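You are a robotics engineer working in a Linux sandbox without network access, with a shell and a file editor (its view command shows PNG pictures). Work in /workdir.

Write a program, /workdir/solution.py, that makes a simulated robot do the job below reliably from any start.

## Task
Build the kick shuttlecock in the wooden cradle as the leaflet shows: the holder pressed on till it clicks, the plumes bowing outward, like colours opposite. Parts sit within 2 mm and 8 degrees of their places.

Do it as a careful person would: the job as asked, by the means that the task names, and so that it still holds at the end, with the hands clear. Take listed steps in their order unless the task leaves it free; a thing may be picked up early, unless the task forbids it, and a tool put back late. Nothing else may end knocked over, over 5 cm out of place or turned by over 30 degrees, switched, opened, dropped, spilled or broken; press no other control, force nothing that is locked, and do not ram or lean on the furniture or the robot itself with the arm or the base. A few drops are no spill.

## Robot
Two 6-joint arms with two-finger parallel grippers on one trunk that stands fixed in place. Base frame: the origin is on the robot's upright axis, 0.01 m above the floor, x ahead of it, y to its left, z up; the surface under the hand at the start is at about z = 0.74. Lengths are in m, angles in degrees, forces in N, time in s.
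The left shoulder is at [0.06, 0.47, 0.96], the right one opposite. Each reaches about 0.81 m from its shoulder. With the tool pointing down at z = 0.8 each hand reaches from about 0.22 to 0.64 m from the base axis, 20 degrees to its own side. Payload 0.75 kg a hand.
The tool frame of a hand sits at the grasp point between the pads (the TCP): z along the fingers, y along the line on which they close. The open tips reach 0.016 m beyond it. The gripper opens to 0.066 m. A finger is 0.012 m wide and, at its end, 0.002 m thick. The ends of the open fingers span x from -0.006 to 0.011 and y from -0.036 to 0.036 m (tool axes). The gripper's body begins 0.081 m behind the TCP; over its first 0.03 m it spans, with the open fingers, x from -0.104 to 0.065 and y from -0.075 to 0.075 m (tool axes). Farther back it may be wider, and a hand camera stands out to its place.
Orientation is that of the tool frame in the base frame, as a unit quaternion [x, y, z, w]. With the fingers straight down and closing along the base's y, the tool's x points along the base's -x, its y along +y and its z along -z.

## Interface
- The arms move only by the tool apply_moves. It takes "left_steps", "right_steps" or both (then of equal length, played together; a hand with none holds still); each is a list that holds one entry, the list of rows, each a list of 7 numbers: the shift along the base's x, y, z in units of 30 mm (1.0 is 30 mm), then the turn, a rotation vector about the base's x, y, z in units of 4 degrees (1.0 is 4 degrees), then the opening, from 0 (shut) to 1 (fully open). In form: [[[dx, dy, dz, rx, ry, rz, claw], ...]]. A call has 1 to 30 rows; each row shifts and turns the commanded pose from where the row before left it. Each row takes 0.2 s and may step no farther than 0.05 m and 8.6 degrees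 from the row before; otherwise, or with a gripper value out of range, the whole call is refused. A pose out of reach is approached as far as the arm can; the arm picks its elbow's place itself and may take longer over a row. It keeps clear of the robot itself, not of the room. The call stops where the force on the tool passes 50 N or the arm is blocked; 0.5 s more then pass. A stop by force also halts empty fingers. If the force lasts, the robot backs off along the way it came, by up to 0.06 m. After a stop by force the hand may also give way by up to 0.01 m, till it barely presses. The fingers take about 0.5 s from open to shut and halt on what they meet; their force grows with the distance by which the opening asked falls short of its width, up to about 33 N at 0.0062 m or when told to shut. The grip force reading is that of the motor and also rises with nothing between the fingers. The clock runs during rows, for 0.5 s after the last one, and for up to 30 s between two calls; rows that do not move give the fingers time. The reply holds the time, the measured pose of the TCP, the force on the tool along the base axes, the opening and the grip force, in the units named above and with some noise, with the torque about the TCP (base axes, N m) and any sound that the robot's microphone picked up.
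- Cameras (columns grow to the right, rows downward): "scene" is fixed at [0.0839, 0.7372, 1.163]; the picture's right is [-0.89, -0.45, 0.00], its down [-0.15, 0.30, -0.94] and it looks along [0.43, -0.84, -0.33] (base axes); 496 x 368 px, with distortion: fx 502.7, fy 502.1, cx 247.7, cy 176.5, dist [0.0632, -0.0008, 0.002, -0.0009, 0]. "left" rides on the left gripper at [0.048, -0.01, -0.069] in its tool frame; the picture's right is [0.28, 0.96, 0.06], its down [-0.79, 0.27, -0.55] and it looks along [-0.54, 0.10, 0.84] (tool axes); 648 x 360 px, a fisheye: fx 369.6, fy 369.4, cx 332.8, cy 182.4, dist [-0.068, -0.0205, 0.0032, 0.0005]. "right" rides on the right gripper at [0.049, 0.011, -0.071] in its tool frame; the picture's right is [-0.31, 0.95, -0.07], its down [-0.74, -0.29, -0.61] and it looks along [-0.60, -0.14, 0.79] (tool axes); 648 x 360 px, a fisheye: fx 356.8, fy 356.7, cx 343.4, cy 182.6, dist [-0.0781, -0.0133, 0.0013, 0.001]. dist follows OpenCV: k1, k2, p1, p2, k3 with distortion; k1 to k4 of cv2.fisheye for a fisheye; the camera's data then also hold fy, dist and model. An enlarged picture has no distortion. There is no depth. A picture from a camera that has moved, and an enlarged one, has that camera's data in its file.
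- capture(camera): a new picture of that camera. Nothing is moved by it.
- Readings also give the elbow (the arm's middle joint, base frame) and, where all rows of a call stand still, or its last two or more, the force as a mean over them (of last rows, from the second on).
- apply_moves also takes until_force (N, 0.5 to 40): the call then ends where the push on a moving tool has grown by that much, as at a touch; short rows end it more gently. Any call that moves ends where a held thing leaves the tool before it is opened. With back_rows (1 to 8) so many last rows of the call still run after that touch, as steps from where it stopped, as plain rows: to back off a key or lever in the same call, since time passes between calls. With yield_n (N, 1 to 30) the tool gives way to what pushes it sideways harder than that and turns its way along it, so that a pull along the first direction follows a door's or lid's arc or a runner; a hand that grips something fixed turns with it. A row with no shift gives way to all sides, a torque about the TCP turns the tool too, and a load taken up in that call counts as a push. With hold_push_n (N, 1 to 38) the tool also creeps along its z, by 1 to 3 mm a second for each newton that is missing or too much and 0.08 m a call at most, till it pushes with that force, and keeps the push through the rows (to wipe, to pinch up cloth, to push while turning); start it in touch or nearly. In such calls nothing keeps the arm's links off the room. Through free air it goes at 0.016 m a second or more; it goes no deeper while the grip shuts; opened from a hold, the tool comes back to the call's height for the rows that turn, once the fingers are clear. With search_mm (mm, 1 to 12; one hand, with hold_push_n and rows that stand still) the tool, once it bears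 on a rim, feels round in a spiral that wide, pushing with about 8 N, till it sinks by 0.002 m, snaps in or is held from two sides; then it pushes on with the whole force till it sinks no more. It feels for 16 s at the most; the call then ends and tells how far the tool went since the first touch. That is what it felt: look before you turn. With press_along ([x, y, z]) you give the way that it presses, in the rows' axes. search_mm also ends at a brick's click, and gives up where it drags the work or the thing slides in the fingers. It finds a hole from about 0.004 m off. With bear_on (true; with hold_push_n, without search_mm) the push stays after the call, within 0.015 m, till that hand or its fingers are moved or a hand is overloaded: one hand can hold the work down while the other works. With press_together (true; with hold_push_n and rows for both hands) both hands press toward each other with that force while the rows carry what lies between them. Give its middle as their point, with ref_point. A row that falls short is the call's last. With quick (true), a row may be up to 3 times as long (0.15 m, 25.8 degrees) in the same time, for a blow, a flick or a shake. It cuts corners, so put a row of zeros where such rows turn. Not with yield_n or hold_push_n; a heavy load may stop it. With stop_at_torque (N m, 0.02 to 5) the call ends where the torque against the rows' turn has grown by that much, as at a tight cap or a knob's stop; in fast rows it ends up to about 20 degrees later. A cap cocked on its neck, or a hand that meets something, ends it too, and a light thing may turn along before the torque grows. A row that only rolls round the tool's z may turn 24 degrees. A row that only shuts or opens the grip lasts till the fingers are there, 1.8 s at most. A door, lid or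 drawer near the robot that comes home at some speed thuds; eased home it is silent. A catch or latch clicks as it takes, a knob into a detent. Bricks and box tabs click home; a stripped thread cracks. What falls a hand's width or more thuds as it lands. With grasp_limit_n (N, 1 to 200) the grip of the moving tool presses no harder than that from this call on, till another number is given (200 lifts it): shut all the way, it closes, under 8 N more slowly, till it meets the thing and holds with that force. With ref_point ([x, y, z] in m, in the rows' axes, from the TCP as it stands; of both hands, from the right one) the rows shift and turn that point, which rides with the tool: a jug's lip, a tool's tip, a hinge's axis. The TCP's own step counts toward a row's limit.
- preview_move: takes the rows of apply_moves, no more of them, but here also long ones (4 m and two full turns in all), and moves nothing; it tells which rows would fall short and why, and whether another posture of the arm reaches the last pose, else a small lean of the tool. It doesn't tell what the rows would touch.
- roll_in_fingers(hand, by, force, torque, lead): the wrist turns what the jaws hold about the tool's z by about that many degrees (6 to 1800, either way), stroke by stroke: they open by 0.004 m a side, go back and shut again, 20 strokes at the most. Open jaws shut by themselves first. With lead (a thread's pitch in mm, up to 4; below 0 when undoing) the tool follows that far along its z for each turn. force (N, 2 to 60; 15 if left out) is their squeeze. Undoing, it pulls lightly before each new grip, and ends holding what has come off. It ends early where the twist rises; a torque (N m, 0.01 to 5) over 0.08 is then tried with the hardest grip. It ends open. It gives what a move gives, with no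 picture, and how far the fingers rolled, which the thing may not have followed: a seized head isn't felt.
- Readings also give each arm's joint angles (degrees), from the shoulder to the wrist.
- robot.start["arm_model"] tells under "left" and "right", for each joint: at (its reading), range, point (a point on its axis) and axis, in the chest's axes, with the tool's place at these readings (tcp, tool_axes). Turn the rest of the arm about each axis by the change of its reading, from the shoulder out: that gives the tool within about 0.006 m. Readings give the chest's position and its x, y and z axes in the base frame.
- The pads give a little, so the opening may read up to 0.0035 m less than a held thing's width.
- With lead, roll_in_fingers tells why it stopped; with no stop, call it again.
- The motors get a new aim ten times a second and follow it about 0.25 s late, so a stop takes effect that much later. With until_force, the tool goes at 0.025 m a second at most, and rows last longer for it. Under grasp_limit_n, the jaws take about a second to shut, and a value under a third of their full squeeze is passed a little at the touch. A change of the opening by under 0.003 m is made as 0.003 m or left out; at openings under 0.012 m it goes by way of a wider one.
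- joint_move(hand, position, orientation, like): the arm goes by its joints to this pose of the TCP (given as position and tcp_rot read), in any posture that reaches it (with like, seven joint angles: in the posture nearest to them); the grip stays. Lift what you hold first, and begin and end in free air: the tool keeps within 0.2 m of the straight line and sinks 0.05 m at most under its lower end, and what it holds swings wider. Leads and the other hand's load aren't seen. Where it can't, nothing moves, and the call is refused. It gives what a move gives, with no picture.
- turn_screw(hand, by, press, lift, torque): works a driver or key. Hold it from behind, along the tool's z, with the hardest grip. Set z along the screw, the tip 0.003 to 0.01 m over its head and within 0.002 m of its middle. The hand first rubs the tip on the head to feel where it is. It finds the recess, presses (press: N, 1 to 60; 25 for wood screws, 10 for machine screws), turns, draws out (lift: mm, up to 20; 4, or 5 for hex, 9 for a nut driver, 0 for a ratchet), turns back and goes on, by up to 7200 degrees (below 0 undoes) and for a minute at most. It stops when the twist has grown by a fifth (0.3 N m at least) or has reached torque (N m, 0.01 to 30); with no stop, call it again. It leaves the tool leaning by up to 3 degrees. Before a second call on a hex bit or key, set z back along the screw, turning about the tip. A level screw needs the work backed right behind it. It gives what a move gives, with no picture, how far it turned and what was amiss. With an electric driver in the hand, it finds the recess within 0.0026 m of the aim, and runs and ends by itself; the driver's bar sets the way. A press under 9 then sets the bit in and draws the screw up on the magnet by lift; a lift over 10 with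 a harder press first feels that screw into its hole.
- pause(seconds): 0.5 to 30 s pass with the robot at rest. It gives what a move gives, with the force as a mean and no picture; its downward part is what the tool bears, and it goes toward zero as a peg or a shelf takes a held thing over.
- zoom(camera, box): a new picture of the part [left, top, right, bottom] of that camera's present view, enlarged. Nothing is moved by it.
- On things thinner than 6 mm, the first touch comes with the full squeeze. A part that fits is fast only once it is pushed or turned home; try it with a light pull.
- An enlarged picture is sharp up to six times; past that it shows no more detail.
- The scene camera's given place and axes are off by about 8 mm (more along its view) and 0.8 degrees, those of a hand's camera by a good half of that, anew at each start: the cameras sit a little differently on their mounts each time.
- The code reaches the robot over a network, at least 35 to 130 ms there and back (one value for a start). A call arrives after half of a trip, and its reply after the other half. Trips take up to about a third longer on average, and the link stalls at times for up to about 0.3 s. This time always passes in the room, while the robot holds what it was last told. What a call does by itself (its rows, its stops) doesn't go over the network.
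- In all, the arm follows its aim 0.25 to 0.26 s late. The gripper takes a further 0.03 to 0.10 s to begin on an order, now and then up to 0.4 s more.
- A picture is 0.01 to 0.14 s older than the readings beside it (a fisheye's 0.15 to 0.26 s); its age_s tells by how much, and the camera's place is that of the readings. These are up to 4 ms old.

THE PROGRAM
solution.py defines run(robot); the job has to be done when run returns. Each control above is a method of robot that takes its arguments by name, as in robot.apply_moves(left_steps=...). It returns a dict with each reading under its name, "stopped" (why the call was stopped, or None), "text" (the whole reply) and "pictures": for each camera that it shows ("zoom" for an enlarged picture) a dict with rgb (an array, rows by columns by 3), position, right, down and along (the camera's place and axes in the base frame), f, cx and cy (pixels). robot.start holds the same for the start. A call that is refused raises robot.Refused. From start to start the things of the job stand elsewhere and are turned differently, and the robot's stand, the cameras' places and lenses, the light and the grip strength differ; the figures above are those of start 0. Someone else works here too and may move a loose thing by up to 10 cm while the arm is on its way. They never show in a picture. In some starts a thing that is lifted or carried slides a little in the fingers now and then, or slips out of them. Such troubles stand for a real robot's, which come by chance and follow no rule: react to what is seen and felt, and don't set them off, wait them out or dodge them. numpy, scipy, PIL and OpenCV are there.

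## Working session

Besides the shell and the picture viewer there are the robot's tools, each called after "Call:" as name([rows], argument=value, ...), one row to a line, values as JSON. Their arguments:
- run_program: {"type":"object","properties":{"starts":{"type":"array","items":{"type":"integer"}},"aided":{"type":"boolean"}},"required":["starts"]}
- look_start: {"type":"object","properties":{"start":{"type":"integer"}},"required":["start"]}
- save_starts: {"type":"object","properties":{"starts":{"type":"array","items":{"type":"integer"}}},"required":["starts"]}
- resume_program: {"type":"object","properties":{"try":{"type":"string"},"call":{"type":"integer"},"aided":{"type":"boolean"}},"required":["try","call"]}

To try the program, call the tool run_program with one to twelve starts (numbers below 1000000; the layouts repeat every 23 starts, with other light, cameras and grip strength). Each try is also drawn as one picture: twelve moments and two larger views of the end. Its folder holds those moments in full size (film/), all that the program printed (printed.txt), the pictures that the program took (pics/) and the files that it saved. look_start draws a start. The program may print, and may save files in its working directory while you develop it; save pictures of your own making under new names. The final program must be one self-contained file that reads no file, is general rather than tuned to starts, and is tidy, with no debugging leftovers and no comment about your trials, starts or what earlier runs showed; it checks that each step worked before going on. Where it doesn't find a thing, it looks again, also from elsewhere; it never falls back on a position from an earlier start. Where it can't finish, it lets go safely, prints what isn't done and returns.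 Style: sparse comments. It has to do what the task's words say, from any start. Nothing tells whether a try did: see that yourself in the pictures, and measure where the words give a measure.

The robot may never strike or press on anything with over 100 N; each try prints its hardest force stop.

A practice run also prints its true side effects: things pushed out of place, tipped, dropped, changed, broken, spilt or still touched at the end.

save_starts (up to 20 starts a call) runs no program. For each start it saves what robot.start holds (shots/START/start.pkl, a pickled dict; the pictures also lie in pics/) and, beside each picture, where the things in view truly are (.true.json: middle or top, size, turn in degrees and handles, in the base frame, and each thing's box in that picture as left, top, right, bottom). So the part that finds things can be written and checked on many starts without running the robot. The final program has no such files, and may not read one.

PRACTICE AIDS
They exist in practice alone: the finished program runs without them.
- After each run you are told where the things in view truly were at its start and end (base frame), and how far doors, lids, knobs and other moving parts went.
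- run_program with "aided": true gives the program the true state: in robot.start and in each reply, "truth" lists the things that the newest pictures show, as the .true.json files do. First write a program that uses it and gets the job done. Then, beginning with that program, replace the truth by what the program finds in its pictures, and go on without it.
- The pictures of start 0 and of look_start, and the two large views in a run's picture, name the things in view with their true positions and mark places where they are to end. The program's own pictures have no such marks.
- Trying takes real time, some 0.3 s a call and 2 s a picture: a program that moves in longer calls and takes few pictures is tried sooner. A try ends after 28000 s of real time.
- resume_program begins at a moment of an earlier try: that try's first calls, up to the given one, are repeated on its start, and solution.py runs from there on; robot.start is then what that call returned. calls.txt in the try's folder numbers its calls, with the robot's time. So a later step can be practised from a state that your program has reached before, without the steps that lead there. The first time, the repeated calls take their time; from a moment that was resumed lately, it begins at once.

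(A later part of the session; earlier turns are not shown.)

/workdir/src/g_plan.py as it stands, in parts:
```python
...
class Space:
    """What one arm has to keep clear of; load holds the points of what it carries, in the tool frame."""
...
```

```bash
cd /workdir && cat src/g_plan.py
```

```text
# ---------------------------------------------------------------- planning

PARK = np.radians([0, -10, 90, 0, 90, 0])
AMPLE = 0.02
LINK_RADIUS = 0.045
HOPELESS = 40


def backed(T, by):
    return T @ pose(p=(0, 0, -by))


def short_of(T):
    return shifted(backed(T, 0.022), 0.03 * UP)


def margin(points):
    """The room left round points of the hand, which grows away from the finger tips."""
    return 0.06 * norm(points - PINCH).clip(0, 0.15)


def hand_clearance(poses, shape, points):
    out = []
    for back in inv(poses):
        x, y, z = local = back[:3, :3] @ points.T + back[:3, 3:]
        near = local.T[(np.maximum(abs(x), abs(y)) < 0.07 - z) & (abs(x + 0.025) < 0.12) & (abs(y) < 0.105) & (z > -0.23)]
        out.append(np.min(shape.gaps(near).min(1) - margin(near), initial=AMPLE))
    return np.array(out)


def tightness(clearance):
    return 2.5 * np.exp(-clearance / (3 * MM))


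def strain(chain, q):
    """A cost for postures near a joint's end, a straight elbow or a straight wrist."""
    spare = np.minimum(q - chain.range[:, 0], chain.range[:, 1] - q) / DEG + [0, 2.5, 0, 0, 0, 0]
    _, _, elbow, twist, wrist, roll = np.moveaxis(q / DEG, -1, 0)
    cost = np.exp((8 - spare) / 4).sum(-1) + np.exp((38 - elbow) / 8) + np.exp((20 - wrist) / 6)
    return np.where((spare.min(-1) > 3) & (elbow > 27) & (wrist > 10), cost + (twist / 300) ** 2 + (roll / 400) ** 2, np.inf)


def link_axes(chain, q):
    shoulder, elbow, wrist = np.moveaxis(chain.links(q), -2, 0)
    return np.concatenate([np.linspace(shoulder, elbow, 8, axis=-2), np.linspace(elbow, wrist, 12, axis=-2)], axis=-2)


def arm_points(arm, q, hand=True):
    ball = LINK_RADIUS * unit(box(*[(-1, 0, 1)] * 3))
    links = (link_axes(arm.chain, q)[:, None] + ball).reshape(-1, 3)
    return np.r_[links, apply(arm.chain.fk(q), hand_shape(round(arm.gap, 3)).skin)] if hand else links


class Space:
    """What one arm has to keep clear of; load holds the points of what it carries, in the tool frame."""

    def __init__(self, arm, table, edges, points, hand, load):
        self.arm, self.chain, self.table, self.edges = arm, arm.chain, table, edges
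        self.points, self.hand, self.load = points, hand, load
        self.coarse, self.corners = cKDTree(thinned(points, 8 * MM)), np.concatenate(hand.pieces)

    def clearance(self, q):
        T = self.chain.fk(q)
        tips = cKDTree(T[:, :3, 3])
        near = [points[tips.query(points, distance_upper_bound=r)[0] < r] for points, r in ((self.points, 0.05), (self.coarse.data, 0.24))]
        x, _, z = np.moveaxis(apply(T, self.corners), -1, 0)
        off_trunk = np.maximum(x - 0.17, np.minimum(z - 0.91, x - 0.14))
        gaps = [hand_clearance(T, self.hand, np.concatenate(near))[:, None], off_trunk,
                z - self.table + 4 * MM - 2 * margin(self.corners),
                self.coarse.query(link_axes(self.chain, q), distance_upper_bound=0.08)[0] - LINK_RADIUS - 0.01]
        if self.load is not None:
            load = apply(T, self.load)
            gaps += [self.coarse.query(load, distance_upper_bound=0.03)[0] - 3 * MM, load[..., 2] - self.table]
        return np.concatenate(gaps, axis=1).min(1)

    def dislike(self, poses):
        """A cost for tool poses like those at which something has gone wrong."""
        weight = np.array([2, 2, 2, 15])
        return sum(2 * np.exp(-np.sum(((poses - T) * weight) ** 2, axis=(1, 2))) for T in self.arm.failures)

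    def cost(self, poses, rise, back=0.05):
        """How awkward each tool pose is, with the ways straight up and straight back from it."""
        flat = poses.reshape(-1, 4, 4)
        _, first, copies = np.unique(flat.round(5) + 0, axis=0, return_index=True, return_inverse=True)
        T = flat[first]
        q = self.chain.ik(np.array([T, backed(T, 0.015), shifted(T, 0.5 * rise * UP), backed(T, back), shifted(T, rise * UP)]))
        cost = strain(self.chain, q).max(0) + self.dislike(T)
        sunk = self.table - apply(T, self.corners)[..., 2].min(1)
        # A hand that rests on the table with one finger alone shuts above what lies there.
        cost += np.where(sunk < 6 * MM, (sunk.clip(0, STROKE * abs(T[:, 2, 1])) / (1.2 * MM)) ** 2, np.inf)
        able = cost < HOPELESS
        if able.any():
            cost[able] += sum(share * tightness(self.clearance(q[k, able])) for k, share in enumerate((0.6, 0.3, 0.3)))
        return cost[copies].reshape(poses.shape[:-2])

    def shove(self, start, ends):
        """How far things would be pushed aside by points that go from the start to each of the ends."""
        shares = np.linspace(0.1, 1, 12)[:, None, None]
        hits = cKDTree(self.points).query(start + shares[..., None] * (ends - start) + 5 * MM * UP, distance_upper_bound=3 * MM)[0] < 1
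        return np.max(hits * (1.1 - shares) * norm((ends - start)[..., :2]), axis=(0, 2))

    def exposure(self, q):
        """A cost for carrying the load where it would miss the table if it fell, or as low as thin things that the map misses."""
        load = apply(self.chain.fk(q), thinned(self.load, 0.04))
        return np.clip(overhang(self.edges, load.mean(-2)) / 0.02 + 5, 0, 6) + np.maximum(self.table + 0.1 - load[..., 2].min(-1), 0) / 0.01

    def path(self, goal):
        """Joint positions that lead to the goal, from a road map whose legs are checked as they are needed."""
        rng, ends = np.random.default_rng(0), np.array([self.arm.q, goal])
        poses, at_ends = self.chain.fk(ends), self.clearance(ends)

        def lack(q):
            from_ends = norm(self.chain.fk(q)[:, None, :3, 3] - poses[:, :3, 3])
            wanted = np.minimum(np.min(at_ends - 3 * MM + 0.15 * from_ends, axis=1), 0.8 * AMPLE)
            return np.maximum(wanted - self.clearance(q), 0)

        ways = rng.normal(0.7 * UP, 0.6, (20, 2, 3)) - poses[:, :3, 2] * rng.uniform(0, 1.5, (20, 2, 1))
        raised = self.chain.ik(shifted(poses, ways * rng.uniform(0.02, 0.12, (20, 2, 1))))
        folded = ends + (PARK - ends) * rng.uniform(0, 1, (20, 2, 6)) ** [1, 2, 2, 3, 3, 3]
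        midway = ends + (ends[::-1] - ends) * rng.uniform(0, 0.5, (20, 2, 1)) + rng.normal([5, -10, 0, 0, 0, 0], 15, (20, 2, 6)) * DEG
        stops = np.r_[raised, folded, midway[:0 if self.load is None else None], [[PARK, PARK]]].reshape(-1, 6)
        stops = np.r_[ends, stops[strain(self.chain, stops) < HOPELESS]]
        stops = stops[lack(stops) == 0]
        length, lacks = norm((stops[:, None] - stops) * [40, 40, 30, 14, 14, 9]) + 3, np.full((len(stops),) * 2, -1.0)
        risk = 0 if self.load is None else self.exposure(np.linspace(stops[:, None], stops, 11)[1::2]).mean(0)
        while True:
            blocked = np.sum(lacks > 0, axis=0)
            cost = length * (1 + risk) + np.where(lacks < 0, length ** 1.5 * blocked.sum() / 200, 10 * (lacks / MM) ** 2)
            route, onward = [0], dijkstra(cost, indices=1, return_predecessors=True)[1]
            while route[-1] != 1:
                route.append(onward[route[-1]])
            legs = lacks[route[:-1], route[1:]]
            if legs.min() >= 0:
                break
            a, b = route[np.argmax((legs < 0) * (1 + blocked[route[1:]] + blocked[route[:-1]])):][:2]
            lacks[a, b] = lacks[b, a] = min(lack(np.linspace(stops[a], stops[b], int(length[a, b]))).max(), AMPLE)
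        log('  path', self.arm.side, np.sum(lacks >= 0) // 2, -legs.max() / MM, at_ends / MM) if np.sum(lacks >= 0) > 20 else 0  # dev
        if legs.max() > 11 * MM:
            raise Trouble(f'the {self.arm.side} arm has no free way')
        return stops[route[1:]]

    def viewpoint(self, point, rival, hides, nearest):
        """A posture that shows a point from the side, across the line of sight of a camera at rival."""
        heading, slope, roll, distance = grid(np.arange(0, 360, 12) * DEG, np.array([12, 22, 34, 48, 65]) * DEG,
                                              np.arange(0, 360, 45) * DEG, np.geomspace(nearest, nearest + 0.16, 4))
        T = pose(p=point) @ turn('z', heading) @ turn('y', np.pi / 2 + slope) @ turn('z', roll)
        T = T @ pose(p=-np.c_[0.03 - 0.38 * distance, 0 * distance, distance])
        q, way_in, eyes = self.chain.ik(T), self.chain.ik(backed(T, 0.06)), apply(T, self.arm.mount[:3, 3])
        sight = unit(eyes - point)
        cost = strain(self.chain, q) + 6 * distance + 2.5 * dot(sight, unit(rival - point)) ** 2 + 3 * (sight[:, 2] - 0.45) ** 2
        cost += strain(self.chain, way_in) / 4 + self.dislike(T)
        best, choice = HOPELESS, None
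        for batch in np.array_split(np.argsort(cost)[:1200], 30):
            batch = batch[cost[batch] < best]
            for postures in q, way_in:
                batch = batch[self.clearance(postures[batch]) > 0.9 * AMPLE] if len(batch) else batch
            for k in batch:
                total = cost[k] + 6 * hides(eyes[k]).mean()
                if total < best:
                    best, choice = total, q[k]
        if choice is None:
            raise Trouble(f'the {self.arm.side} arm has no place to look from')
        return choice


class Grasps:
    """Tool poses in a part's frame that pinch it: first as the fingers meet it, held after it has turned in them."""

    def __init__(self, part, askew):
        height, yaw, lean = grid(part.grips, np.arange(0, 360, 15) * DEG, np.arange(-180, 180, 5 if askew else 10) * DEG)
        axes, tools = np.array([part.axis_at(h) for h in height]), turn('y', np.pi + lean) @ pose(p=-PINCH)
        first, held = axes @ turn('z', yaw) @ turn('x', askew * DEG) @ tools, axes @ turn('z', part.settled(yaw)) @ tools
        self.opening = round(part.opening + abs(askew) / 3 * MM, 3)
        cost = part.awkwardness(height, yaw, lean)
        able = cost < 4.2
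        skin = thinned(part.shape.skin * part.scale, 3 * MM)
        for G in (held, *(backed(first, back * MM) for back in (0, 12, 24, 32))):
            able[able] = hand_clearance(G[able], hand_shape((part if G is held else self).opening - 4 * MM), skin) > 0
        steady = able & (cost < 3) & (abs(yaw - part.settled(yaw)) < DEG)
        self.first, self.first_cost, self.swing = first[able], cost[able] + abs(askew) / 8, first[able] @ inv(held[able])
        self.held, self.held_cost = (grasps(part).held, grasps(part).held_cost) if askew else (first[steady], cost[steady])
        self.becomes = cdist(*((G * [1, 1, 1, 50]).reshape(-1, 16) for G in (held[able], self.held))).argmin(1)


@lru_cache(48)
def grasps(part, askew=0):
    return Grasps(part, askew)


def handover_cost(part, given, taken):
    """A rough cost for each pair of grasps: the hands should face each other and pinch at different places."""
    a, b = (apply(G, PINCH + np.outer([-0.5, 0.5], [0, part.width * part.scale, 0])) for G in (given, taken))
    apart = np.minimum(cdist(a[:, 0], b[:, 0]), cdist(a[:, 0], b[:, 1])) > 12 * MM
    return np.where(apart, 1.5 + np.exp((given[:, :3, 2] @ taken[:, :3, 2].T + 0.2) / 0.15), np.inf)
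```

```bash
cd /workdir && cat src/h_job.py | head -330
```

```text
# ---------------------------------------------------------------- the bench

SURVEY = np.radians([
    (15, -5, 110, -10, 70, -70), (15, 5, 110, -35, 35, -50), (15, 40, 40, 30, 115, -25), (15, 25, 75, -10, 110, -10),
    (60, 45, 40, -40, 80, -10), (50, 15, 85, 10, 85, -45), (50, 0, 115, 40, 40, -5), (20, 15, 90, 20, 90, 10),
    (15, 5, 100, 10, 100, 20), (15, 5, 105, 35, 45, 25), (60, 15, 80, -15, 100, 30), (35, 35, 50, 10, 60, 105),
    (70, 30, 60, -40, 95, 145)])
SPIN = turn('z', np.arange(0, 360, 15) * DEG)


class Bench:
    """The arms, the parts and the room round them."""

    def __init__(self, robot):
        self.arms = {side: Arm(robot, side) for side in SIDES}
        self.arms['left'].other, self.arms['right'].other = self.arms['right'], self.arms['left']
        self.cradle, self.foot, self.holder = Cradle(), Foot(), Holder()
        self.washer = Disc('steel washer', 'steel', 13.76, 2, 9)
        self.red, self.yellow = Disc('red disc', 'red', 17.65, 3, 11), Disc('yellow disc', 'yellow', 17.65, 3, 14)
        self.plumes = [Plume(vane) for vane in ('pink', 'pink', 'green', 'green')]
        self.parts = [self.cradle, self.foot, self.holder, self.red, self.yellow, *self.plumes, self.washer]
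        self.order = [self.foot, self.washer, self.red, self.yellow, self.holder, *self.plumes]
        self.decoys, self.marks, self.table, self.edges, self.room = [], None, 0.745, None, np.zeros((0, 3))
        self.postures, self.rng = SURVEY, np.random.default_rng(0)

    @property
    def clicked(self):
        """Whether the holder has clicked, which makes it one with the foot and the discs."""
        return any(arm.clicked for arm in self.arms.values())

    def known(self):
        return [p for p in self.parts if p.T is not None] + self.decoys

    def loose(self):
        return [p for p in self.order if p.T is not None and p.seat is None and not p.hand]

    def seated(self):
        return [p for p in self.order if p.seat is not None]

    def where(self, part):
        return self.arms[part.hand].T @ part.T if part.hand else part.T

    def skin(self, part):
        return apply(self.where(part), part.shape.skin * part.scale)

    def seats(self, part):
        """What a part goes on, and its free seats there."""
        if part not in self.plumes:
            base, floor = (self.cradle, FLOOR) if part is self.foot or self.clicked else (self.foot, 0)
            return base, shifted(SPIN[::6 if part is self.holder else 1], (floor + part.level) * part.mm * UP)
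        seats = part.sockets[part.vane == 'pink'::2]
        taken = [p.seat for p in self.seated() if p is not part]
        return self.holder, np.array([T for T in seats if not any(np.allclose(T, other) for other in taken)])

    def crown(self, sockets):
        """The points that plumes will take up in these sockets."""
        plume = self.plumes[0]
        poses = self.cradle.T @ shifted(plume.sockets[sockets], (FLOOR + self.holder.level) * plume.mm * UP)
        return apply(poses, plume.shape.skin * plume.scale).reshape(-1, 3)

    def seat_of(self, part):
        """The seat in which a part sits, or None."""
        base, seats = self.seats(part)
        for seat, miss in zip(seats, between(seats, inv(base.T) @ part.T)):
            if norm(miss[:2]) < 3 * MM and abs(miss[2]) < 2 * MM and norm(miss[3:6 if part in self.plumes else 5]) < part.lean * DEG:
                return seat
        return None

    def displaced(self, views):
        """The parts, from the top of the stack down, that the views do not show in their seats."""
        seated, out = self.seated(), []
        doubts = {p: SEATED if p in self.plumes else FIRM / 3 for p in seated}
        fit({self.cradle: FIXED, **doubts}, showing(views, self.foot.T[:3, 3] + 0.04 * UP), 3 * MM, self.known(), 1.5 * MM)
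        log('  stack', snap('stack', showing(views, self.foot.T[:3, 3] + 0.04 * UP)[::-1]))  # dev
        for part in seated[::-1]:
            log('   ', part.name, part.match, part.seen, between(part.seat, inv(self.seats(part)[0].T) @ part.T) / MD)  # dev
            if part.belied(FAIR) or self.seat_of(part) is None:
                out.append(part)
            if part not in self.plumes and (self.clicked or part not in out):
                break
        return out

    def survey(self):
        """Looks over the work area with both hands, each time from other places, and maps what is there."""
        views, postures = [], self.postures
        self.postures = SURVEY + self.rng.normal(0, [5, 2, 2, 6, 5, 10], SURVEY.shape) * DEG
        for arm in self.arms.values():
            self.go(arm.other, PARK)
            self.spread(arm, OPEN)
            for q in postures[self.space(arm).clearance(postures) > 0.9 * AMPLE]:
                if strain(arm.chain, q) < HOPELESS:
                    self.go(arm, q)
                    views.append(arm.zoom(np.array([0, -0.1, 1]), 0.6))
        if self.marks is None:
            self.marks = calibrate(list(self.arms.values()), views)
        for part in self.displaced(views) if self.seated() else ():
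            part.seat = None
        self.recognise(views)
        colour_map.cache_clear()
        blurred_map.cache_clear()
        self.room = room_points(height_map(views, self.table, [p for p in self.parts if p.T is not None]), self.table, self.marks)
        self.edges = table_edges(views, self.cradle.T[:3, 3])
        keep_views(self, views)  # dev

    def recognise(self, views):
        """Finds the cradle and each loose part in these views."""
        first = self.cradle.T is None
        for part in self.parts[not first:]:
            twins = [p for p in self.parts if p.name == part.name and p.seat is None]
            if part in twins[:1]:
                others = [p for p in self.known() if p not in twins]
                hints = [T for p in twins for T in (p.T, *p.aims) if T is not None]
                count = len(twins) + (2 - len(self.decoys[:2])) * (part is self.washer)
                found = part.search(views, self.table - (0.02 if part is self.cradle else 0.004), others, hints, count, first)
                for twin in twins:
                    twin.T = None
                for twin, body in zip(twins, self.washers(found) if part is self.washer else found):
                    twin.T, twin.scale = part.upright(body.T), body.scale
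            if self.cradle.T is None:
                raise Trouble('the cradle is not to be seen')
            self.table = self.cradle.T[2, 3]
        if first:
            known = [p for p in self.parts if p.T is not None]
            scale = np.median([p.scale for p in known])
            for part in self.parts:
                part.scale = scale
            for part in known:
                fit({part: freedom(part.T)}, showing(views, part.T[:3, 3]), 2 * MM, known)
            yaw = np.arctan2(self.cradle.T[1, 0], self.cradle.T[0, 0])
            self.cradle.T = self.cradle.T @ turn('z', wrap(yaw, np.pi / 2) - yaw)
            self.table = self.cradle.T[2, 3]

    def washers(self, found):
        """The washer lies beside the coloured discs; steel discs that lie beside each other belong to another kit."""
        def beside(body, others):
            return sum(norm(o.T[:3, 3] - body.T[:3, 3]) < 0.082 for o in others if o is not body and o.T is not None)

        steel = [b for b in found if b.match > SURE] + self.decoys
        merit = {b: b.match - GOOD + beside(b, (self.red, self.yellow)) / 5 - beside(b, steel) / 2 for b in found}
        best = [b for b in sorted(found, key=merit.get) if merit[b] > 0 and b.match > 0.5][-1:]
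        self.decoys = [b for b in steel if b not in best]
        return best

    def space(self, arm, part=None, beside=None, opening=None):
        """The room of an arm as things stand or, given a part, for pinching that; beside stands for the other arm."""
        points, load = [self.room], None
        for body in self.known():
            if body is not part and body.hand == arm.side:
                load = apply(body.T, thinned(body.shape.skin * body.scale, 5 * MM))
            elif body is not part:
                points.append(self.skin(body))
        if beside is not None or not part:
            points.append(arm_points(arm.other, arm.other.q) if beside is None else beside)
        narrow = round(part.opening - STROKE if part else arm.gap, 3)
        wide = max(opening or narrow + STROKE * bool(part), narrow)
        return Space(arm, self.table, self.edges, np.concatenate(points), hand_shape(wide, wide - narrow), load)

    def cramped(self, arm, opening=None):
        return self.space(arm, opening=opening).clearance(arm.q[None])[0] < AMPLE / 2

    def go(self, arm, q):
        if np.isnan(q).any():
            raise Trouble(f'a pose is out of the {arm.side} arm\'s reach')
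        if np.abs(q - arm.q).max() > 2 * DEG:
            for stop in self.space(arm).path(q):
                arm.swing(stop)

    def spread(self, arm, opening):
        if opening > arm.opening and self.cramped(arm, opening):
            self.go(arm, PARK)
        arm.grip(opening)

    def watch(self, part, point, rival, poses, nearest):
        """Puts the free hand's camera where it sees a held part at the first of these tool poses, clear of all of them."""
        arm = self.arms[part.hand]
        postures = [q for q in (arm.q, *arm.chain.ik(np.array(poses))) if not np.isnan(q).any()]
        screens = [Body(hand_shape(round(arm.gap, 3)), poses[0])] + [p for p in self.plumes if p.seat is not None]
        heights = np.linspace(0, 1, 12) ** 2 * 2 * part.shape.middle[2] / MM
        marks = np.r_[apply(poses[0] @ part.T, [part.axis_at(h)[:3, 3] for h in heights]), point + square(12, 0) * MM]
        room = cKDTree(self.room)

        def hides(eye):
            hidden = room.query(np.linspace(marks, eye, 40), distance_upper_bound=4 * MM)[0].min(0) < 1
            for body in screens:
                local = apply(inv(body.T), np.r_[marks, [eye]]) / body.scale
                hidden |= body.shape.crossed(local[:-1], local[-1], 2.5 * MM).any(1)
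            return hidden

        self.spread(arm.other, OPEN)
        space = self.space(arm.other, beside=np.concatenate([arm_points(arm, q) for q in postures]))
        self.go(arm.other, space.viewpoint(point, rival, hides, nearest))


# ---------------------------------------------------------------- handling the parts

HOVER = 0.024


class Lost(Trouble):
    def __init__(self, part):
        super().__init__(f'the {part.name} is not where it was expected')


class Handler(Bench):
    def prospects(self, part, seats):
        """For each arm and grasp, the cost of getting the part from there into one of the seats."""
        G, awkward = grasps(part).held, grasps(part).held_cost
        handover = handover_cost(part, G, G)
        best = direct = {arm: awkward + self.seating(arm, part, seats[:, None] @ G).min(0) for arm in self.arms.values()}
        for _ in range(3):
            best = {arm: np.minimum(direct[arm], awkward + (handover + best[arm.other]).min(1)) for arm in direct}
        log('  direct', np.array([d.min() for d in direct.values()]))  # dev
        return best

    def seating(self, arm, part, poses, beside=None):
        """The cost of putting a part in, for each tool pose at which it would be in its seat."""
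        return self.space(arm, part, beside).cost(shifted(poses, part.rest * part.mm * UP), HOVER + (part.entry - part.rest) * part.mm)

    def best_pick(self, part, prospects, limit=HOPELESS):
        """The cost, arm, grasp and opening of the best way to pick a part up."""
        best, skin = (limit, None, None, None), thinned(part.shape.skin * part.scale, 8 * MM)
        for askew in part.skews:
            for arm, onward in prospects.items():
                if onward.min() + abs(askew) / 8 < best[0]:
                    g = grasps(part, askew) if askew else grasps(part)
                    cost = g.first_cost + (onward - g.held_cost)[g.becomes]
                    able, space = cost < best[0], self.space(arm, part, opening=g.opening)
                    if able.any():
                        cost[able] += space.cost(part.T @ g.first[able], 0.04, 0.022)
                        able = cost < best[0]
                        cost[able] += space.shove(apply(part.T, skin), apply(part.T @ g.swing[able], skin)) / (3 * MM)
                    if cost.min() < best[0]:
                        best = cost.min(), arm, g.first[cost.argmin()], g.opening
        return best

    def look_at(self, arm, body):
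        return arm.look(apply(self.where(body), body.shape.middle), body.shape.radius + 12 * MM)

    def close_on(self, arm, part, grasp):
        """From a little way off, brings the open fingers round a part by sight and shuts them, slowly if it has to turn."""
        body = Body(part.shape, self.where(part), part.scale)
        others = [p for p in self.known() if p is not part]
        for spread, reach, back, within in ((NEAR, 5, 16, 1.5), (FIRM, 2, 5, 1), (FIRM, 2, 0, 0.6), (FIRM, 2, 0, 0.8)):
            view = self.look_at(arm, body)
            fit({body: spread}, [view], reach * MM, others, 0.01 * MM)
            log('  close', part.name, body.match, round(body.seen), between(self.where(part), body.T) / MD, snap('close', [view]))  # dev
            if body.belied(FAIR if spread is NEAR else FAINT):
                raise Lost(part)
            goal = backed(body.T @ grasp, back * MM)
            lowest = apply(goal, np.concatenate(hand_shape(arm.opening).pieces))[:, 2].min()
            arm.settle(shifted(goal, max(self.table + 0.2 * MM - lowest, 0) * UP), PINCH, within * MM, 5)
        askew = arm.opening > part.opening + MM
        while askew and arm.opening > 7 * MM:
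            arm.grip(arm.opening - 3.2 * MM)
        arm.grip(0, part.squeeze)
        part.T, part.hand = inv(arm.T) @ body.T, arm.side
        part.T = part.pinched()

    def refit(self, part, views, reach, wobble, starts, stack=()):
        """Fits a part and the stack to the views; where the part matches badly, it is tried from other starts too."""
        doubts = {part: HELD if part.hand else SEATED, **{p: FIXED if p is self.cradle else FIRM for p in stack}}
        first, best, choice = {p: p.T for p in doubts}, -1, None
        for k, T in enumerate([part.T, *starts]):
            for p in doubts:
                p.T = T if p is part else first[p]
            fit(doubts, views, (10 + k % 2 * 10) * MM if k else reach, self.known(), wobble)
            if part.merit > best:
                best, choice = part.merit + 0.05, {p: (p.T, p.match, p.seen) for p in doubts}
            if choice[part][1] > SURE - k / 300:
                break
        for p in doubts:
            p.T, p.match, p.seen = choice[p]
        log('  refit', part.name, part.match, round(part.seen), k, np.array([p.match for p in stack]), np.ravel([v.shift / MM for v in views]).round(1), snap(part.name, views, doubts if k else None, wobble))  # dev

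    def check_hold(self, part, watched=False):
        """Finds how a part lies in the fingers, from more sides while that is not clear."""
        arm, expected = self.arms[part.hand], part.T
        views = [self.look_at(a, part) for a in (arm, arm.other)[:1 + watched]]
        while part.fills(arm.gap):
            self.refit(part, views, 5 * MM, np.array([0.01, 1.5, 1.5])[:len(views)] * MM, part.slips((1, 30, 120)[len(views) - 1]))
            log('  hold', arm.gap / MM, between(expected, part.T) / MD, 'pinch', part.pivot / MM)  # dev
            if part.merit > (GOOD, 0.47, FAINT)[len(views) - 1] and part.match > FAIR:
                return
            if len(views) == 3:
                break
            part.T = expected
            self.watch(part, self.skin(part).mean(0), views[-1].T[:3, 3], [arm.T], 0.14)
            views.append(self.look_at(arm.other, part))
        raise Lost(part)

    def take(self, part, cost, arm, grasp, opening):
        if cost >= HOPELESS:
            raise Trouble(f'no hand can take the {part.name} to its place')
        log('pick', part.name, arm.side, cost, opening, apply(grasp, PINCH) / MM, (part.T @ grasp)[:3, 2], arm.chain.ik(part.T @ grasp) / DEG)  # dev
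        self.go(arm.other, PARK)
        self.spread(arm, opening)
        self.go(arm, arm.chain.ik(short_of(part.T @ grasp)))
        self.close_on(arm, part, grasp)

    def lift(self, part):
        arm = self.arms[part.hand]
        arm.glide(shifted(arm.T, 0.035 * UP))
        self.check_hold(part)

    def takings(self, part, onward):
        """The cost of each grasp for the other hand while this one holds the part."""
        G, hand = grasps(part).held, hand_shape(part.opening)
        cost = onward + handover_cost(part, inv(part.T)[None], G)[0]
        likely, rest = np.split(np.argsort(cost), [120])
        cost[rest], relative = np.inf, part.T @ G[likely]
        cost[likely] += tightness(np.minimum(*(hand_clearance(T, hand, hand.points) for T in (relative, inv(relative)))))
        return cost

    def meeting(self, part, grasp):
        """A posture for the holding arm in which the other can take the part with this grasp."""
        giver = self.arms[part.hand]
        places = self.rng.uniform((0.3, -0.2, 0.1), (0.5, 0.2, 0.3), (8000, 3)) + self.table * UP
        given = pose(Rotation.random(8000, self.rng).as_matrix(), places)
        q, p = (arm.chain.ik(np.array([T, backed(T, 0.05)])) for arm, T in ((giver, given), (giver.other, given @ part.T @ grasp)))
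        cost = strain(giver.chain, q).max(0) + strain(giver.other.chain, p).max(0) + 3 * (places[:, 2] - self.table)
        cost += np.exp(2.5 + overhang(self.edges, places) / 0.04) + np.exp(2 - norm(places - self.cradle.T[:3, 3] - 0.1 * UP) / 0.05)
        for k in np.argsort(cost)[:np.sum(cost < HOPELESS)][:150]:
            if self.space(giver, beside=arm_points(giver.other, p[0, k], False)).clearance(q[:, k]).min() > 0.9 * AMPLE:
                if self.space(giver.other, part, arm_points(giver, q[0, k], False)).clearance(p[:, k]).min() > 0.9 * AMPLE:
                    log('handover', cost[k], q[0, k] / DEG, p[0, k] / DEG, places[k], apply(grasp, PINCH) / MM)  # dev
                    return q[0, k]
        raise Trouble(f'there is no room to hand the {part.name} over')
```

```bash
cd /workdir && cat src/h_job.py | sed -n '331,700p'
```

```text
    def hand_over(self, part, grasp):
        """Passes a part to the other hand, unless that sees it lie otherwise than was planned for."""
        giver, posture = self.arms[part.hand], self.meeting(part, grasp)
        taker, planned = giver.other, part.T @ grasp
        self.go(taker, PARK)
        taker.grip(part.opening)
        self.go(giver, posture)
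        self.go(taker, taker.chain.ik(backed(giver.T @ planned, 0.05)))
        self.check_hold(part, True)
        change = between(planned, part.T @ grasp)
        if norm(change[:3]) < 12 * MM and norm(change[3:]) < 10 * DEG:
            self.go(taker, taker.chain.ik(backed(giver.T @ planned, 0.05)))
            self.close_on(taker, part, grasp)
            giver.grip(part.opening)
            giver.glide(backed(giver.T, 0.045))
            self.check_hold(part, True)

    def regrasp(self, part, seats, prospects):
        """Hands a part to and fro until it can go into one of the seats; gives that seat's number."""
        for _ in range(6):
            arm = self.arms[part.hand]
            direct = self.seating(arm, part, seats @ inv(part.T))
            taken = self.takings(part, prospects[arm.other])
            log('  direct or taken', direct.min(), taken.min())  # dev
            if direct.min() < min(taken.min() + 0.5, HOPELESS):
                return direct.argmin()
            if taken.min() < HOPELESS:
                self.hand_over(part, grasps(part).held[taken.argmin()])
        raise Trouble(f'no grasp gets the {part.name} into its place')

    def put_down(self, part):
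        """Lays a held part on a free spot of the table, as flat as the grasp allows."""
        arm = self.arms[part.hand]
        self.go(arm.other, PARK)
        space, skin = self.space(arm, part, self.crown(range(4))), apply(part.T, thinned(part.shape.skin * part.scale, 0.01))
        x, y, heading, lean = self.rng.uniform((0.25, -0.4, 0, -50 * DEG), (0.6, 0.4, 2 * np.pi, 50 * DEG), (20000, 4)).T
        T = turn('z', heading) @ turn('y', np.pi + lean)
        solid = np.r_[apply(part.T, np.concatenate(part.shape.pieces) * part.scale), space.corners]
        height = self.table + 1.5 * MM - reduce(np.minimum, (T[:, 2, :3] @ corner for corner in solid))
        T = shifted(T, np.c_[x, y, height])
        laid = apply(T, skin)[..., :2]
        room = np.minimum(cKDTree(space.coarse.data[:, :2]).query(laid, distance_upper_bound=0.04)[0], -overhang(self.edges, laid) / 2).min(1)
        cost = 300 * (height - height.min()) + np.exp(2.5 - room / 0.01) + 3 * strain(arm.chain, arm.chain.ik(T))
        best = np.argsort(cost)[:300]
        T, cost = T[best], cost[best] + space.cost(T[best], 0.04)
        log('put down', part.name, cost.min(), T[cost.argmin(), :3, 2:].T.ravel(), height[best][cost.argmin()] - self.table, room[best][cost.argmin()])  # dev
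        if cost.min() > HOPELESS:
            raise Trouble(f'there is no room to put the {part.name} down')
        self.go(arm, arm.chain.ik(shifted(T[cost.argmin()], 0.04 * UP)))
        arm.settle(T[cost.argmin()], PINCH, 2 * MM, 3)
        part.T, part.hand = self.where(part), None
        arm.grip(part.opening + STROKE)
        arm.glide(short_of(arm.T))

    def free_hands(self, keep=()):
        """Gets the hands clear of things; a part that is still held is looked at anew if it is one to keep, else put down."""
        held = {self.arms[p.hand]: p for p in self.parts if p.hand}
        for arm in sorted(self.arms.values(), key=held.__contains__):
            if arm in held and not held[arm].fills(arm.gap):
                part = held.pop(arm)
                part.T = part.hand = None
            if arm not in held and not arm.opening:
                arm.grip(round(max(arm.gap, 3 * MM) + STROKE, 3))
            if self.cramped(arm):
                arm.glide(shifted(arm.T, 0.03 * UP) if arm in held else short_of(arm.T))
        for arm, part in held.items():
            if part in keep:
                self.check_hold(part)
            else:
                self.put_down(part)


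# ---------------------------------------------------------------- the job

PATIENCE = 10


class Job(Handler):
    def due(self):
        """The like parts of the first step that is not done."""
        rest = [p for p in self.order if p.seat is None]
        return [p for p in rest if p.name == rest[0].name]

    def measure(self, part, base, seat, reach, earlier=()):
        """Fits a part and the stack to a picture from each hand; gives its offset from the seat, and the pictures."""
        middle = (self.where(part)[:3, 3] + apply(base.T, seat[:3, 3])) / 2 + min(part.shape.middle[2], 0.04) * UP
        views = [arm.look(middle, min(part.shape.radius + 0.03, 0.075)) for arm in self.arms.values()]
        stack = [self.cradle] + [p for p in self.seated() if p in (self.foot, self.yellow, self.holder)][-2:]
        self.refit(part, [*earlier, *views], reach, 1.5 * MM, part.slips(20) if part.hand else part.aims, stack)
        if part.match < FAIR or part.hand and not part.fills(self.arms[part.hand].gap):
            raise Lost(part)
        if base.belied(FAINT):
            raise Lost(base)
        miss = between(seat, inv(base.T) @ self.where(part))
        log('    off', miss / MD, *([self.arms[part.hand].wrench[:3], part.pivot / MM] if part.hand else []))  # dev
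        return miss, {view.side: view for view in views}

    def insert(self, part, base, seat):
        """Brings a held part down to where it is let go or pressed, while the other hand watches."""
        arm, entry, rest = self.arms[part.hand], part.entry * part.mm, part.rest * part.mm
        mouth = apply(base.T, seat[:3, 3] + entry * UP)

        def goal(height):
            return base.T @ shifted(seat, height * UP) @ inv(part.T)

        def new_view(rival, earlier=()):
            self.watch(part, mouth, rival, [goal(entry), goal(rest), backed(goal(rest), 0.045), goal(entry + HOVER)], 0.085)
            return self.measure(part, base, seat, 5 * MM, earlier)[1][arm.other.side]

        def step(height, within, tries, earlier=()):
            target = goal(height)
            if height < entry:
                target = shifted(arm.T, apply(target, part.T[:3, 3]) - self.where(part)[:3, 3])
            elif self.seating(arm, part, goal(0), arm_points(arm.other, arm.other.q)) > 2 * planned + 4:
                raise Trouble(f'the {part.name} has turned in the fingers')
            arm.settle(target, part.T[:3, 3], np.array(within) * MM, tries)
            return self.measure(part, base, seat, 1.5 * MM, earlier)

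        def lined_up(side):
            miss = step(rest if rest > entry else entry + 2.5 * MM, (0.45, 0.45, 1), 6, [side])[0]
            return norm(miss[:2]) < 0.6 * MM and miss[2] < entry + 4 * MM

        def enters():
            for _ in range(2):
                miss = step(entry - 4 * MM, (1, 1, 1.5), 1)[0]
                if miss[2] < entry - min(entry / 5, 2 * MM) and norm(miss[:2]) < 2.2 * MM:
                    return True
                if norm(miss[:2]) > 1.5 * MM:
                    break
            return norm(miss[:2]) < 0.8 * MM and part is self.holder

        planned = self.seating(arm, part, goal(0))
        hover = shifted(goal(entry + HOVER), base.T[:3, :2] @ (2.5 * seat[:2, 3]))
        self.go(arm.other, PARK)
        self.go(arm, arm.chain.ik(hover))
        new_view(apply(goal(entry), arm.mount[:3, 3]))
        log('insert', part.name, arm.side, planned, arm.q / DEG, arm.other.q / DEG)  # dev
        for _ in range(4):
            side = step(entry + 8 * MM, (2, 2, 3), 4)[1][arm.other.side]
            new_view(side.T[:3, 3], [side])
            if any(lined_up(side) for _ in range(4)) and (rest > entry or enters()):
                break
        else:
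            raise Trouble(f'the {part.name} does not go in')
        if part in self.plumes:
            arm.glide(shifted(arm.T, apply(goal(0), part.T[:3, 3]) - self.where(part)[:3, 3]))

    def release(self, part, base, seat):
        """Lets go of a part and draws back; the holder is first pressed till it clicks, the foot if it lies on the ring."""
        arm, point, pinch = self.arms[part.hand], part.T[:3, 3], part.pivot

        def height():
            part.T = part.aims[0]
            return self.measure(part, base, seat, 3 * MM)[0][2]

        def way_home():
            return apply(base.T @ seat, pinch) - apply(arm.T, PINCH)

        part.T, part.hand = self.where(part), None
        for force in (16, 24, 32, 40) if part is self.holder else ():
            arm.press(point, force, way_home())
            if self.clicked or way_home()[2] > 4 * MM:
                break
        arm.grip(part.opening)
        for force in (22, 28, 32) if part is self.foot else ():
            if height() < 1.2 * MM:
                break
            arm.grip(0)
            arm.press(point, force, way_home())
            arm.grip(part.opening)
        arm.glide(backed(arm.T, 0.045))
        height()
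        if self.seat_of(part) is None:
            raise Trouble(f'the {part.name} is not in its place')

    def easiest_pick(self, part, limit=HOPELESS):
        return self.best_pick(part, {arm: grasps(part).held_cost for arm in self.arms.values()}, limit)

    def in_the_way(self, part):
        """Whether a part lies loose where the shuttlecock is built."""
        return part in self.loose() and norm(self.skin(part)[:, :2] - self.cradle.T[:2, 3]).min() < 21 * part.mm

    def hemmed_in(self, part):
        """Whether a loose plume will be much harder to pick up from under those that go in before it."""
        if part not in self.plumes or part not in self.loose():
            return False
        room, limit = self.room, self.easiest_pick(part)[0] + 3.5
        self.room = np.r_[room, self.crown([1, 3] + [0] * (part.vane == 'green'))]
        later, self.room = self.easiest_pick(part, limit)[0], room
        log('  hemmed', part.name, limit, later) if later >= limit else 0  # dev
        return limit <= later < HOPELESS

    def make_room(self, setbacks):
        """Lays parts of later steps aside where they would hinder the work or be hindered by it."""
        for part in self.order:
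            if part not in self.due() and (self.in_the_way(part) or setbacks < 4 and self.seated() and self.hemmed_in(part)):
                self.take(part, *self.easiest_pick(part))
                self.lift(part)
                self.put_down(part)
                self.survey()

    def mount(self, choices):
        """Puts one of these like parts in its place; the far socket is filled before the near one."""
        base, seats = self.seats(choices[0])
        seats = seats[seats[:, 0, 3] > seats[:, 0, 3].max() - MM]
        part = max(choices, key=lambda p: bool(p.hand))
        prospects = self.prospects(part, base.T @ seats)
        if not part.hand:
            choices = [p for p in choices if self.in_the_way(p)] or choices
            picks = {p: self.best_pick(p, prospects) for p in choices if p.T is not None}
            if not picks:
                raise Trouble(f'the {part.name} is not to be seen')
            part = min(picks, key=lambda p: picks[p][0])
            self.take(part, *picks[part])
            misses = norm(between(base.T @ seats, self.where(part)) / doubt(6, 15)[:6])
            if part is self.holder and self.clicked and misses.min() < 1:
                return self.release(part, base, seats[misses.argmin()])
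            self.lift(part)
        seat = seats[self.regrasp(part, base.T @ seats, prospects)]
        checkpoint(self, 'held ' + part.name)  # dev
        part.aims = base.T @ seat @ part.outcomes()
        self.insert(part, base, seat)
        self.release(part, base, seat)
        for arm in self.arms.values():
            arm.failures.clear()

    def tick_off(self):
        """Notes which of the parts that are due have been seen in their seats."""
        for part in (p for p in self.loose() if p in self.due()):
            if part not in self.plumes:
                yaw = angle_about(part.T[:3, 2], part.T[:3, 0], self.cradle.T[:3, 0])
                part.T = part.T @ turn('z', yaw if part.shape.round else yaw - wrap(yaw, np.pi / 2))
            part.seat = self.seat_of(part)
            checkpoint(self, 'done ' + part.name) if part.seat is not None else 0  # dev

    def build(self, setbacks):
        """Takes stock, goes through the leaflet's steps from the first that is not done, and takes stock again."""
        self.free_hands(self.due() if setbacks % 3 else ())
        if not any(p.hand for p in self.parts):
            if not DEV.pop('known', False):  # dev
              self.survey()  # dedent
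            self.tick_off()
            self.make_room(setbacks)
        if self.due():
            while self.due():
                self.mount(self.due())
                self.tick_off()
                if self.seated() == [self.foot]:
                    self.make_room(0)
            self.survey()
            self.tick_off()
        for part in self.due():
            raise Trouble(f'the {part.name} has not stayed in its place')

    def withdraw(self):
        self.free_hands()
        for arm in self.arms.values():
            self.go(arm, PARK)
            arm.grip(OPEN)


def run(robot):
    Job = dev_job  # dev
    job, failures = Job(robot), Counter()

    def works(action, *arguments):
        try:
            action(*arguments)
        except (Trouble, robot.Refused, ValueError) as trouble:
            print('Trouble:', trouble)
            log('TROUBLE', trouble, where_raised())  # dev
            for arm in job.arms.values():
                arm.failures.append(arm.T)
            return False
        return True

    while not works(job.build, failures[len(job.seated())]):
        failures[len(job.seated())] += 1
        if max(failures.values()) == PATIENCE:
            break
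    if not any(works(job.withdraw) for _ in range(4)):
        print('Not done: the hands are not clear.')
    missing = [p.name for p in job.order if p.seat is None]
    print('Not done: ' + ', '.join(missing) if missing else 'The shuttlecock is built.')
```

```bash
cd /workdir
cat t79.py; cat mock.py; cat build.sh; cat src/f_room.py
```

```text
exec(open('mock.py').read())
import re,os
if os.environ.get('OFF'): Space.exposure=lambda s,q:0*q[...,0]
for n in sys.argv[1:]:
    b=world(n);DEV['known']=True;t=time.time();LOGFILE=f'/tmp/t36_{n}.log';open(LOGFILE,'w');msg='';S=[]
    def follow(self,q):
        for p in b.parts:
            if p.hand==self.side:
                k=int(norm((q-self.q)*[40,40,30,14,14,9]))+2;P=apply(self.chain.fk(np.linspace(self.q,q,k))@p.T,p.shape.skin[::9]*p.scale)
                S.extend(np.c_[overhang(b.edges,P.mean(1)),P[...,2].min(1)-b.table])
        self.q=q;self.anchor(0)
    Arm.swing=follow
    try: b.build(0);b.withdraw()
    except Trouble as e: msg=f'{e} {where_raised()}'
    L=open(LOGFILE).read();S=np.array(S)
    print(n,len(b.seated()),f'{time.time()-t:.0f}s',[round(float(x),1) for x in re.findall(r'pick \w+ plume \w+ ([\d.]+)',L)],'ho',L.count("handover"),'paths',[round(float(x)) for x in re.findall(r'path \w+ \d+ (-[1-9][\d.]+)',L)],'len',len(S),'off',np.sum(S[:,0]>0),'near',np.sum(S[:,0]>-.05),'low',np.sum(S[:,1]<.07),msg,*re.findall(r'put down.*',L),flush=True)
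import resource;print(resource.getrusage(0).ru_maxrss//1024,'MB')
exec(open('cu.py').read())
LOGFILE=None
def play(self,poses,**k):
    self.command=poses[-1];a=self.nominal.ik(self.command);self.q=a+self.sag(a);self.gap=self.opening or getattr(self,"w",.012)-.01;self.w=self.opening or self.w
Arm.play=play
def follow(self,q): self.q=q;self.anchor(0)
Arm.swing=follow
def settle(self,goal,*a): self.q=self.chain.ik(goal);self.anchor(0)
Arm.settle=settle;Arm.glide=settle
class V:
    def __init__(s,arm): s.side=arm.side;s.T=arm.T@arm.mount;s.shift=np.zeros(3)
Arm.look=lambda s,p,r:V(s)
def fit(d,*a,**k):
    for b in d:b.match,b.seen=.85,300
snap=lambda *a:''
Bench.survey=lambda s:None
showing=lambda v,p:v
#!/bin/bash
# ./build.sh [exp.py]  dev build;  ./build.sh final
if [ "$1" = final ]; then cat src/[a-z]_*.py | grep -v '# dev$' | sed -E 's/^  (.*)  # dedent$/\1/' > solution.py; else cat src/[a-z]_*.py src/dev.py $@ > solution.py; fi
python -m py_compile solution.py


# ---------------------------------------------------------------- the room

CELL = 1.5 * MM
HEIGHTS = np.arange(0, 90, 2.5) * MM
SHADES = 72


def mismatch(views, images, z):
    """For each cell of the work area, how much the views disagree if it is at this height."""
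    size = tuple(np.ceil((AREA[1] - AREA[0]) / CELL).astype(int))
    total, squares, count = np.zeros(size + (9,), np.float32), np.zeros(size, np.float32), np.zeros(size, np.float32)
    for view, image in zip(views, images):
        lens = np.array([[view.f, 0, view.centre[0]], [0, view.f, view.centre[1]], [0, 0, 1]])
        plane = np.c_[[0, CELL, 0], [CELL, 0, 0], np.r_[AREA[0], z] - view.T[:3, 3]]
        flat = cv2.warpPerspective(image, lens @ view.T[:3, :3].T @ plane, size[::-1], flags=cv2.INTER_LINEAR | cv2.WARP_INVERSE_MAP)
        seen = cv2.erode(np.uint8(flat[..., 3] == 255), None)
        x, y, w, h = cv2.boundingRect(seen)
        if min(w, h) > 2:
            part = np.s_[y:y + h, x:x + w]
            colour = flat[part][..., :3] / np.float32(SHADES)
            slope = np.dstack([cv2.Sobel(colour, -1, 1, 0), cv2.Sobel(colour, -1, 0, 1)])
            slope /= np.sqrt(np.einsum('ijk,ijk->ij', slope, slope) + 0.05)[..., None]
            looks = np.dstack([slope, cv2.transform(colour, 4 * np.eye(3) - 1.1)]) * seen[part][..., None]
            total[part] += looks
            squares[part] += np.einsum('ijk,ijk->ij', looks, looks)
            count[part] += seen[part]
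    common = np.einsum('ijk,ijk->ij', total, total) / np.maximum(count, 1)
    return np.where(count < 3, np.nan, np.sqrt(np.abs(squares - common) / np.maximum(count - 1, 1)))


def backdrop(view, table, parts):
    """A view's colours on a log scale, with a mask for what is near and neither a hand nor a part."""
    covered = np.zeros_like(view.clear)
    for part in parts:
        for corners in part.shape.pieces:
            outline = np.int32(view.project(apply(part.pose_in(view), part.scale * corners)).clip(-9999, 9999))
            cv2.fillConvexPoly(covered, cv2.convexHull(outline), 1)
    descent = cv2.resize(-view.ray(4 * np.transpose(np.indices(view.size // 4)))[..., 2], tuple(view.size))
    usable = view.clear * (1 - cv2.dilate(covered, None)) * (descent > (view.T[2, 3] - table) / 0.6)
    return np.dstack([cv2.convertScaleAbs(SHADES * np.log1p(20 * view.image)), 255 * usable])


def smoothed(cost, caution):
    """Semi-global choice of a height for each cell; caution counts against height and against steps."""
    total, prior = np.zeros_like(cost), 1.8 * HEIGHTS + 0.05 * (HEIGHTS > 0)
    for axis in (0, 1):
        for way in (1, -1):
            run = np.zeros_like(cost.take(0, axis), float)
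            for line, out in zip(np.moveaxis(cost, axis, 0)[::way], np.moveaxis(total, axis, 0)[::way]):
                run = run - run.min(1, keepdims=True)
                run = line / caution + prior + np.minimum(np.minimum(run, 1.2), ndimage.minimum_filter1d(run, 3) + 0.3)
                out += run
    return ndimage.grey_opening(ndimage.median_filter(HEIGHTS[total.argmin(2)], 3), 3)


def height_map(views, table, parts):
    """Heights over the table of all but the parts, by a plane sweep; large level tops need less evidence."""
    images = [backdrop(view, table, parts) for view in views]
    flat = mismatch(views, images, table)
    usual = np.nanmedian(flat)
    flat[np.isnan(flat)] = usual
    cost = np.zeros(flat.shape + HEIGHTS.shape, np.float16)
    for k, height in enumerate(HEIGHTS):
        layer = mismatch(views, images, table + height)
        cost[..., k] = np.minimum(np.where(np.isnan(layer), flat, layer) - usual, 0.2)
    found, bold = smoothed(cost, 1), smoothed(cost, 1 / 3)
    found *= ndimage.binary_propagation(ndimage.binary_erosion(found, iterations=4), mask=found > 0)
    for height in HEIGHTS[HEIGHTS > 0.03]:
        tops = ndimage.label(ndimage.binary_opening(abs(bold - height) < 3 * MM, iterations=2))[0]
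        found[(tops > 0) & (np.bincount(tops.ravel())[tops] > 600)] = height
    return found


def table_edges(views, middle):
    """Lines (outward normal and offset) round the stretch that has the colour of the table near this point of it."""
    points = middle + np.stack(np.mgrid[-40:41, -70:71, :1], axis=-1)[:, :, 0] * 0.01
    tint = unit(sum(cv2.remap(v.image * v.clear[..., None], np.float32(v.project(points)), None, cv2.INTER_LINEAR) for v in views))
    usual = np.median(tint[norm(points - middle) < 0.2], axis=0)
    patches = ndimage.label(ndimage.binary_opening(norm(tint - usual) < norm(unit((1, 1, 1)) - usual) / 2))[0]
    return ConvexHull(points[patches == np.bincount(patches[patches > 0]).argmax(), :2]).equations


def overhang(edges, points):
    """How far points are beyond the table's edges; less than 0 over the table."""
    return np.max(points[..., :2] @ edges[:, :2].T + edges[:, 2], axis=-1)


def room_points(heights, table, marks):
    """Points on the tops and walls of a height map, and columns under the marks on tall things."""
    foot = ndimage.minimum_filter(heights, 3)
    levels = HEIGHTS[2:, None, None]
    k, i, j = np.nonzero((levels < heights + MM) & (levels > foot - MM))
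    low = np.c_[AREA[0] + CELL * np.c_[i, j], table + levels.ravel()[k]]
    tall = marks[marks[:, 2] > table + 0.07]
    tall = tall[(norm(tall[:, None] - tall) < 0.04).sum(1) > 3]
    columns = [(x, y, z) for x, y, top in tall for z in np.arange(top + 0.02, table, -0.01)]
    return thinned(np.r_[low, np.reshape(columns, (-1, 3))], 2.5 * MM)
```

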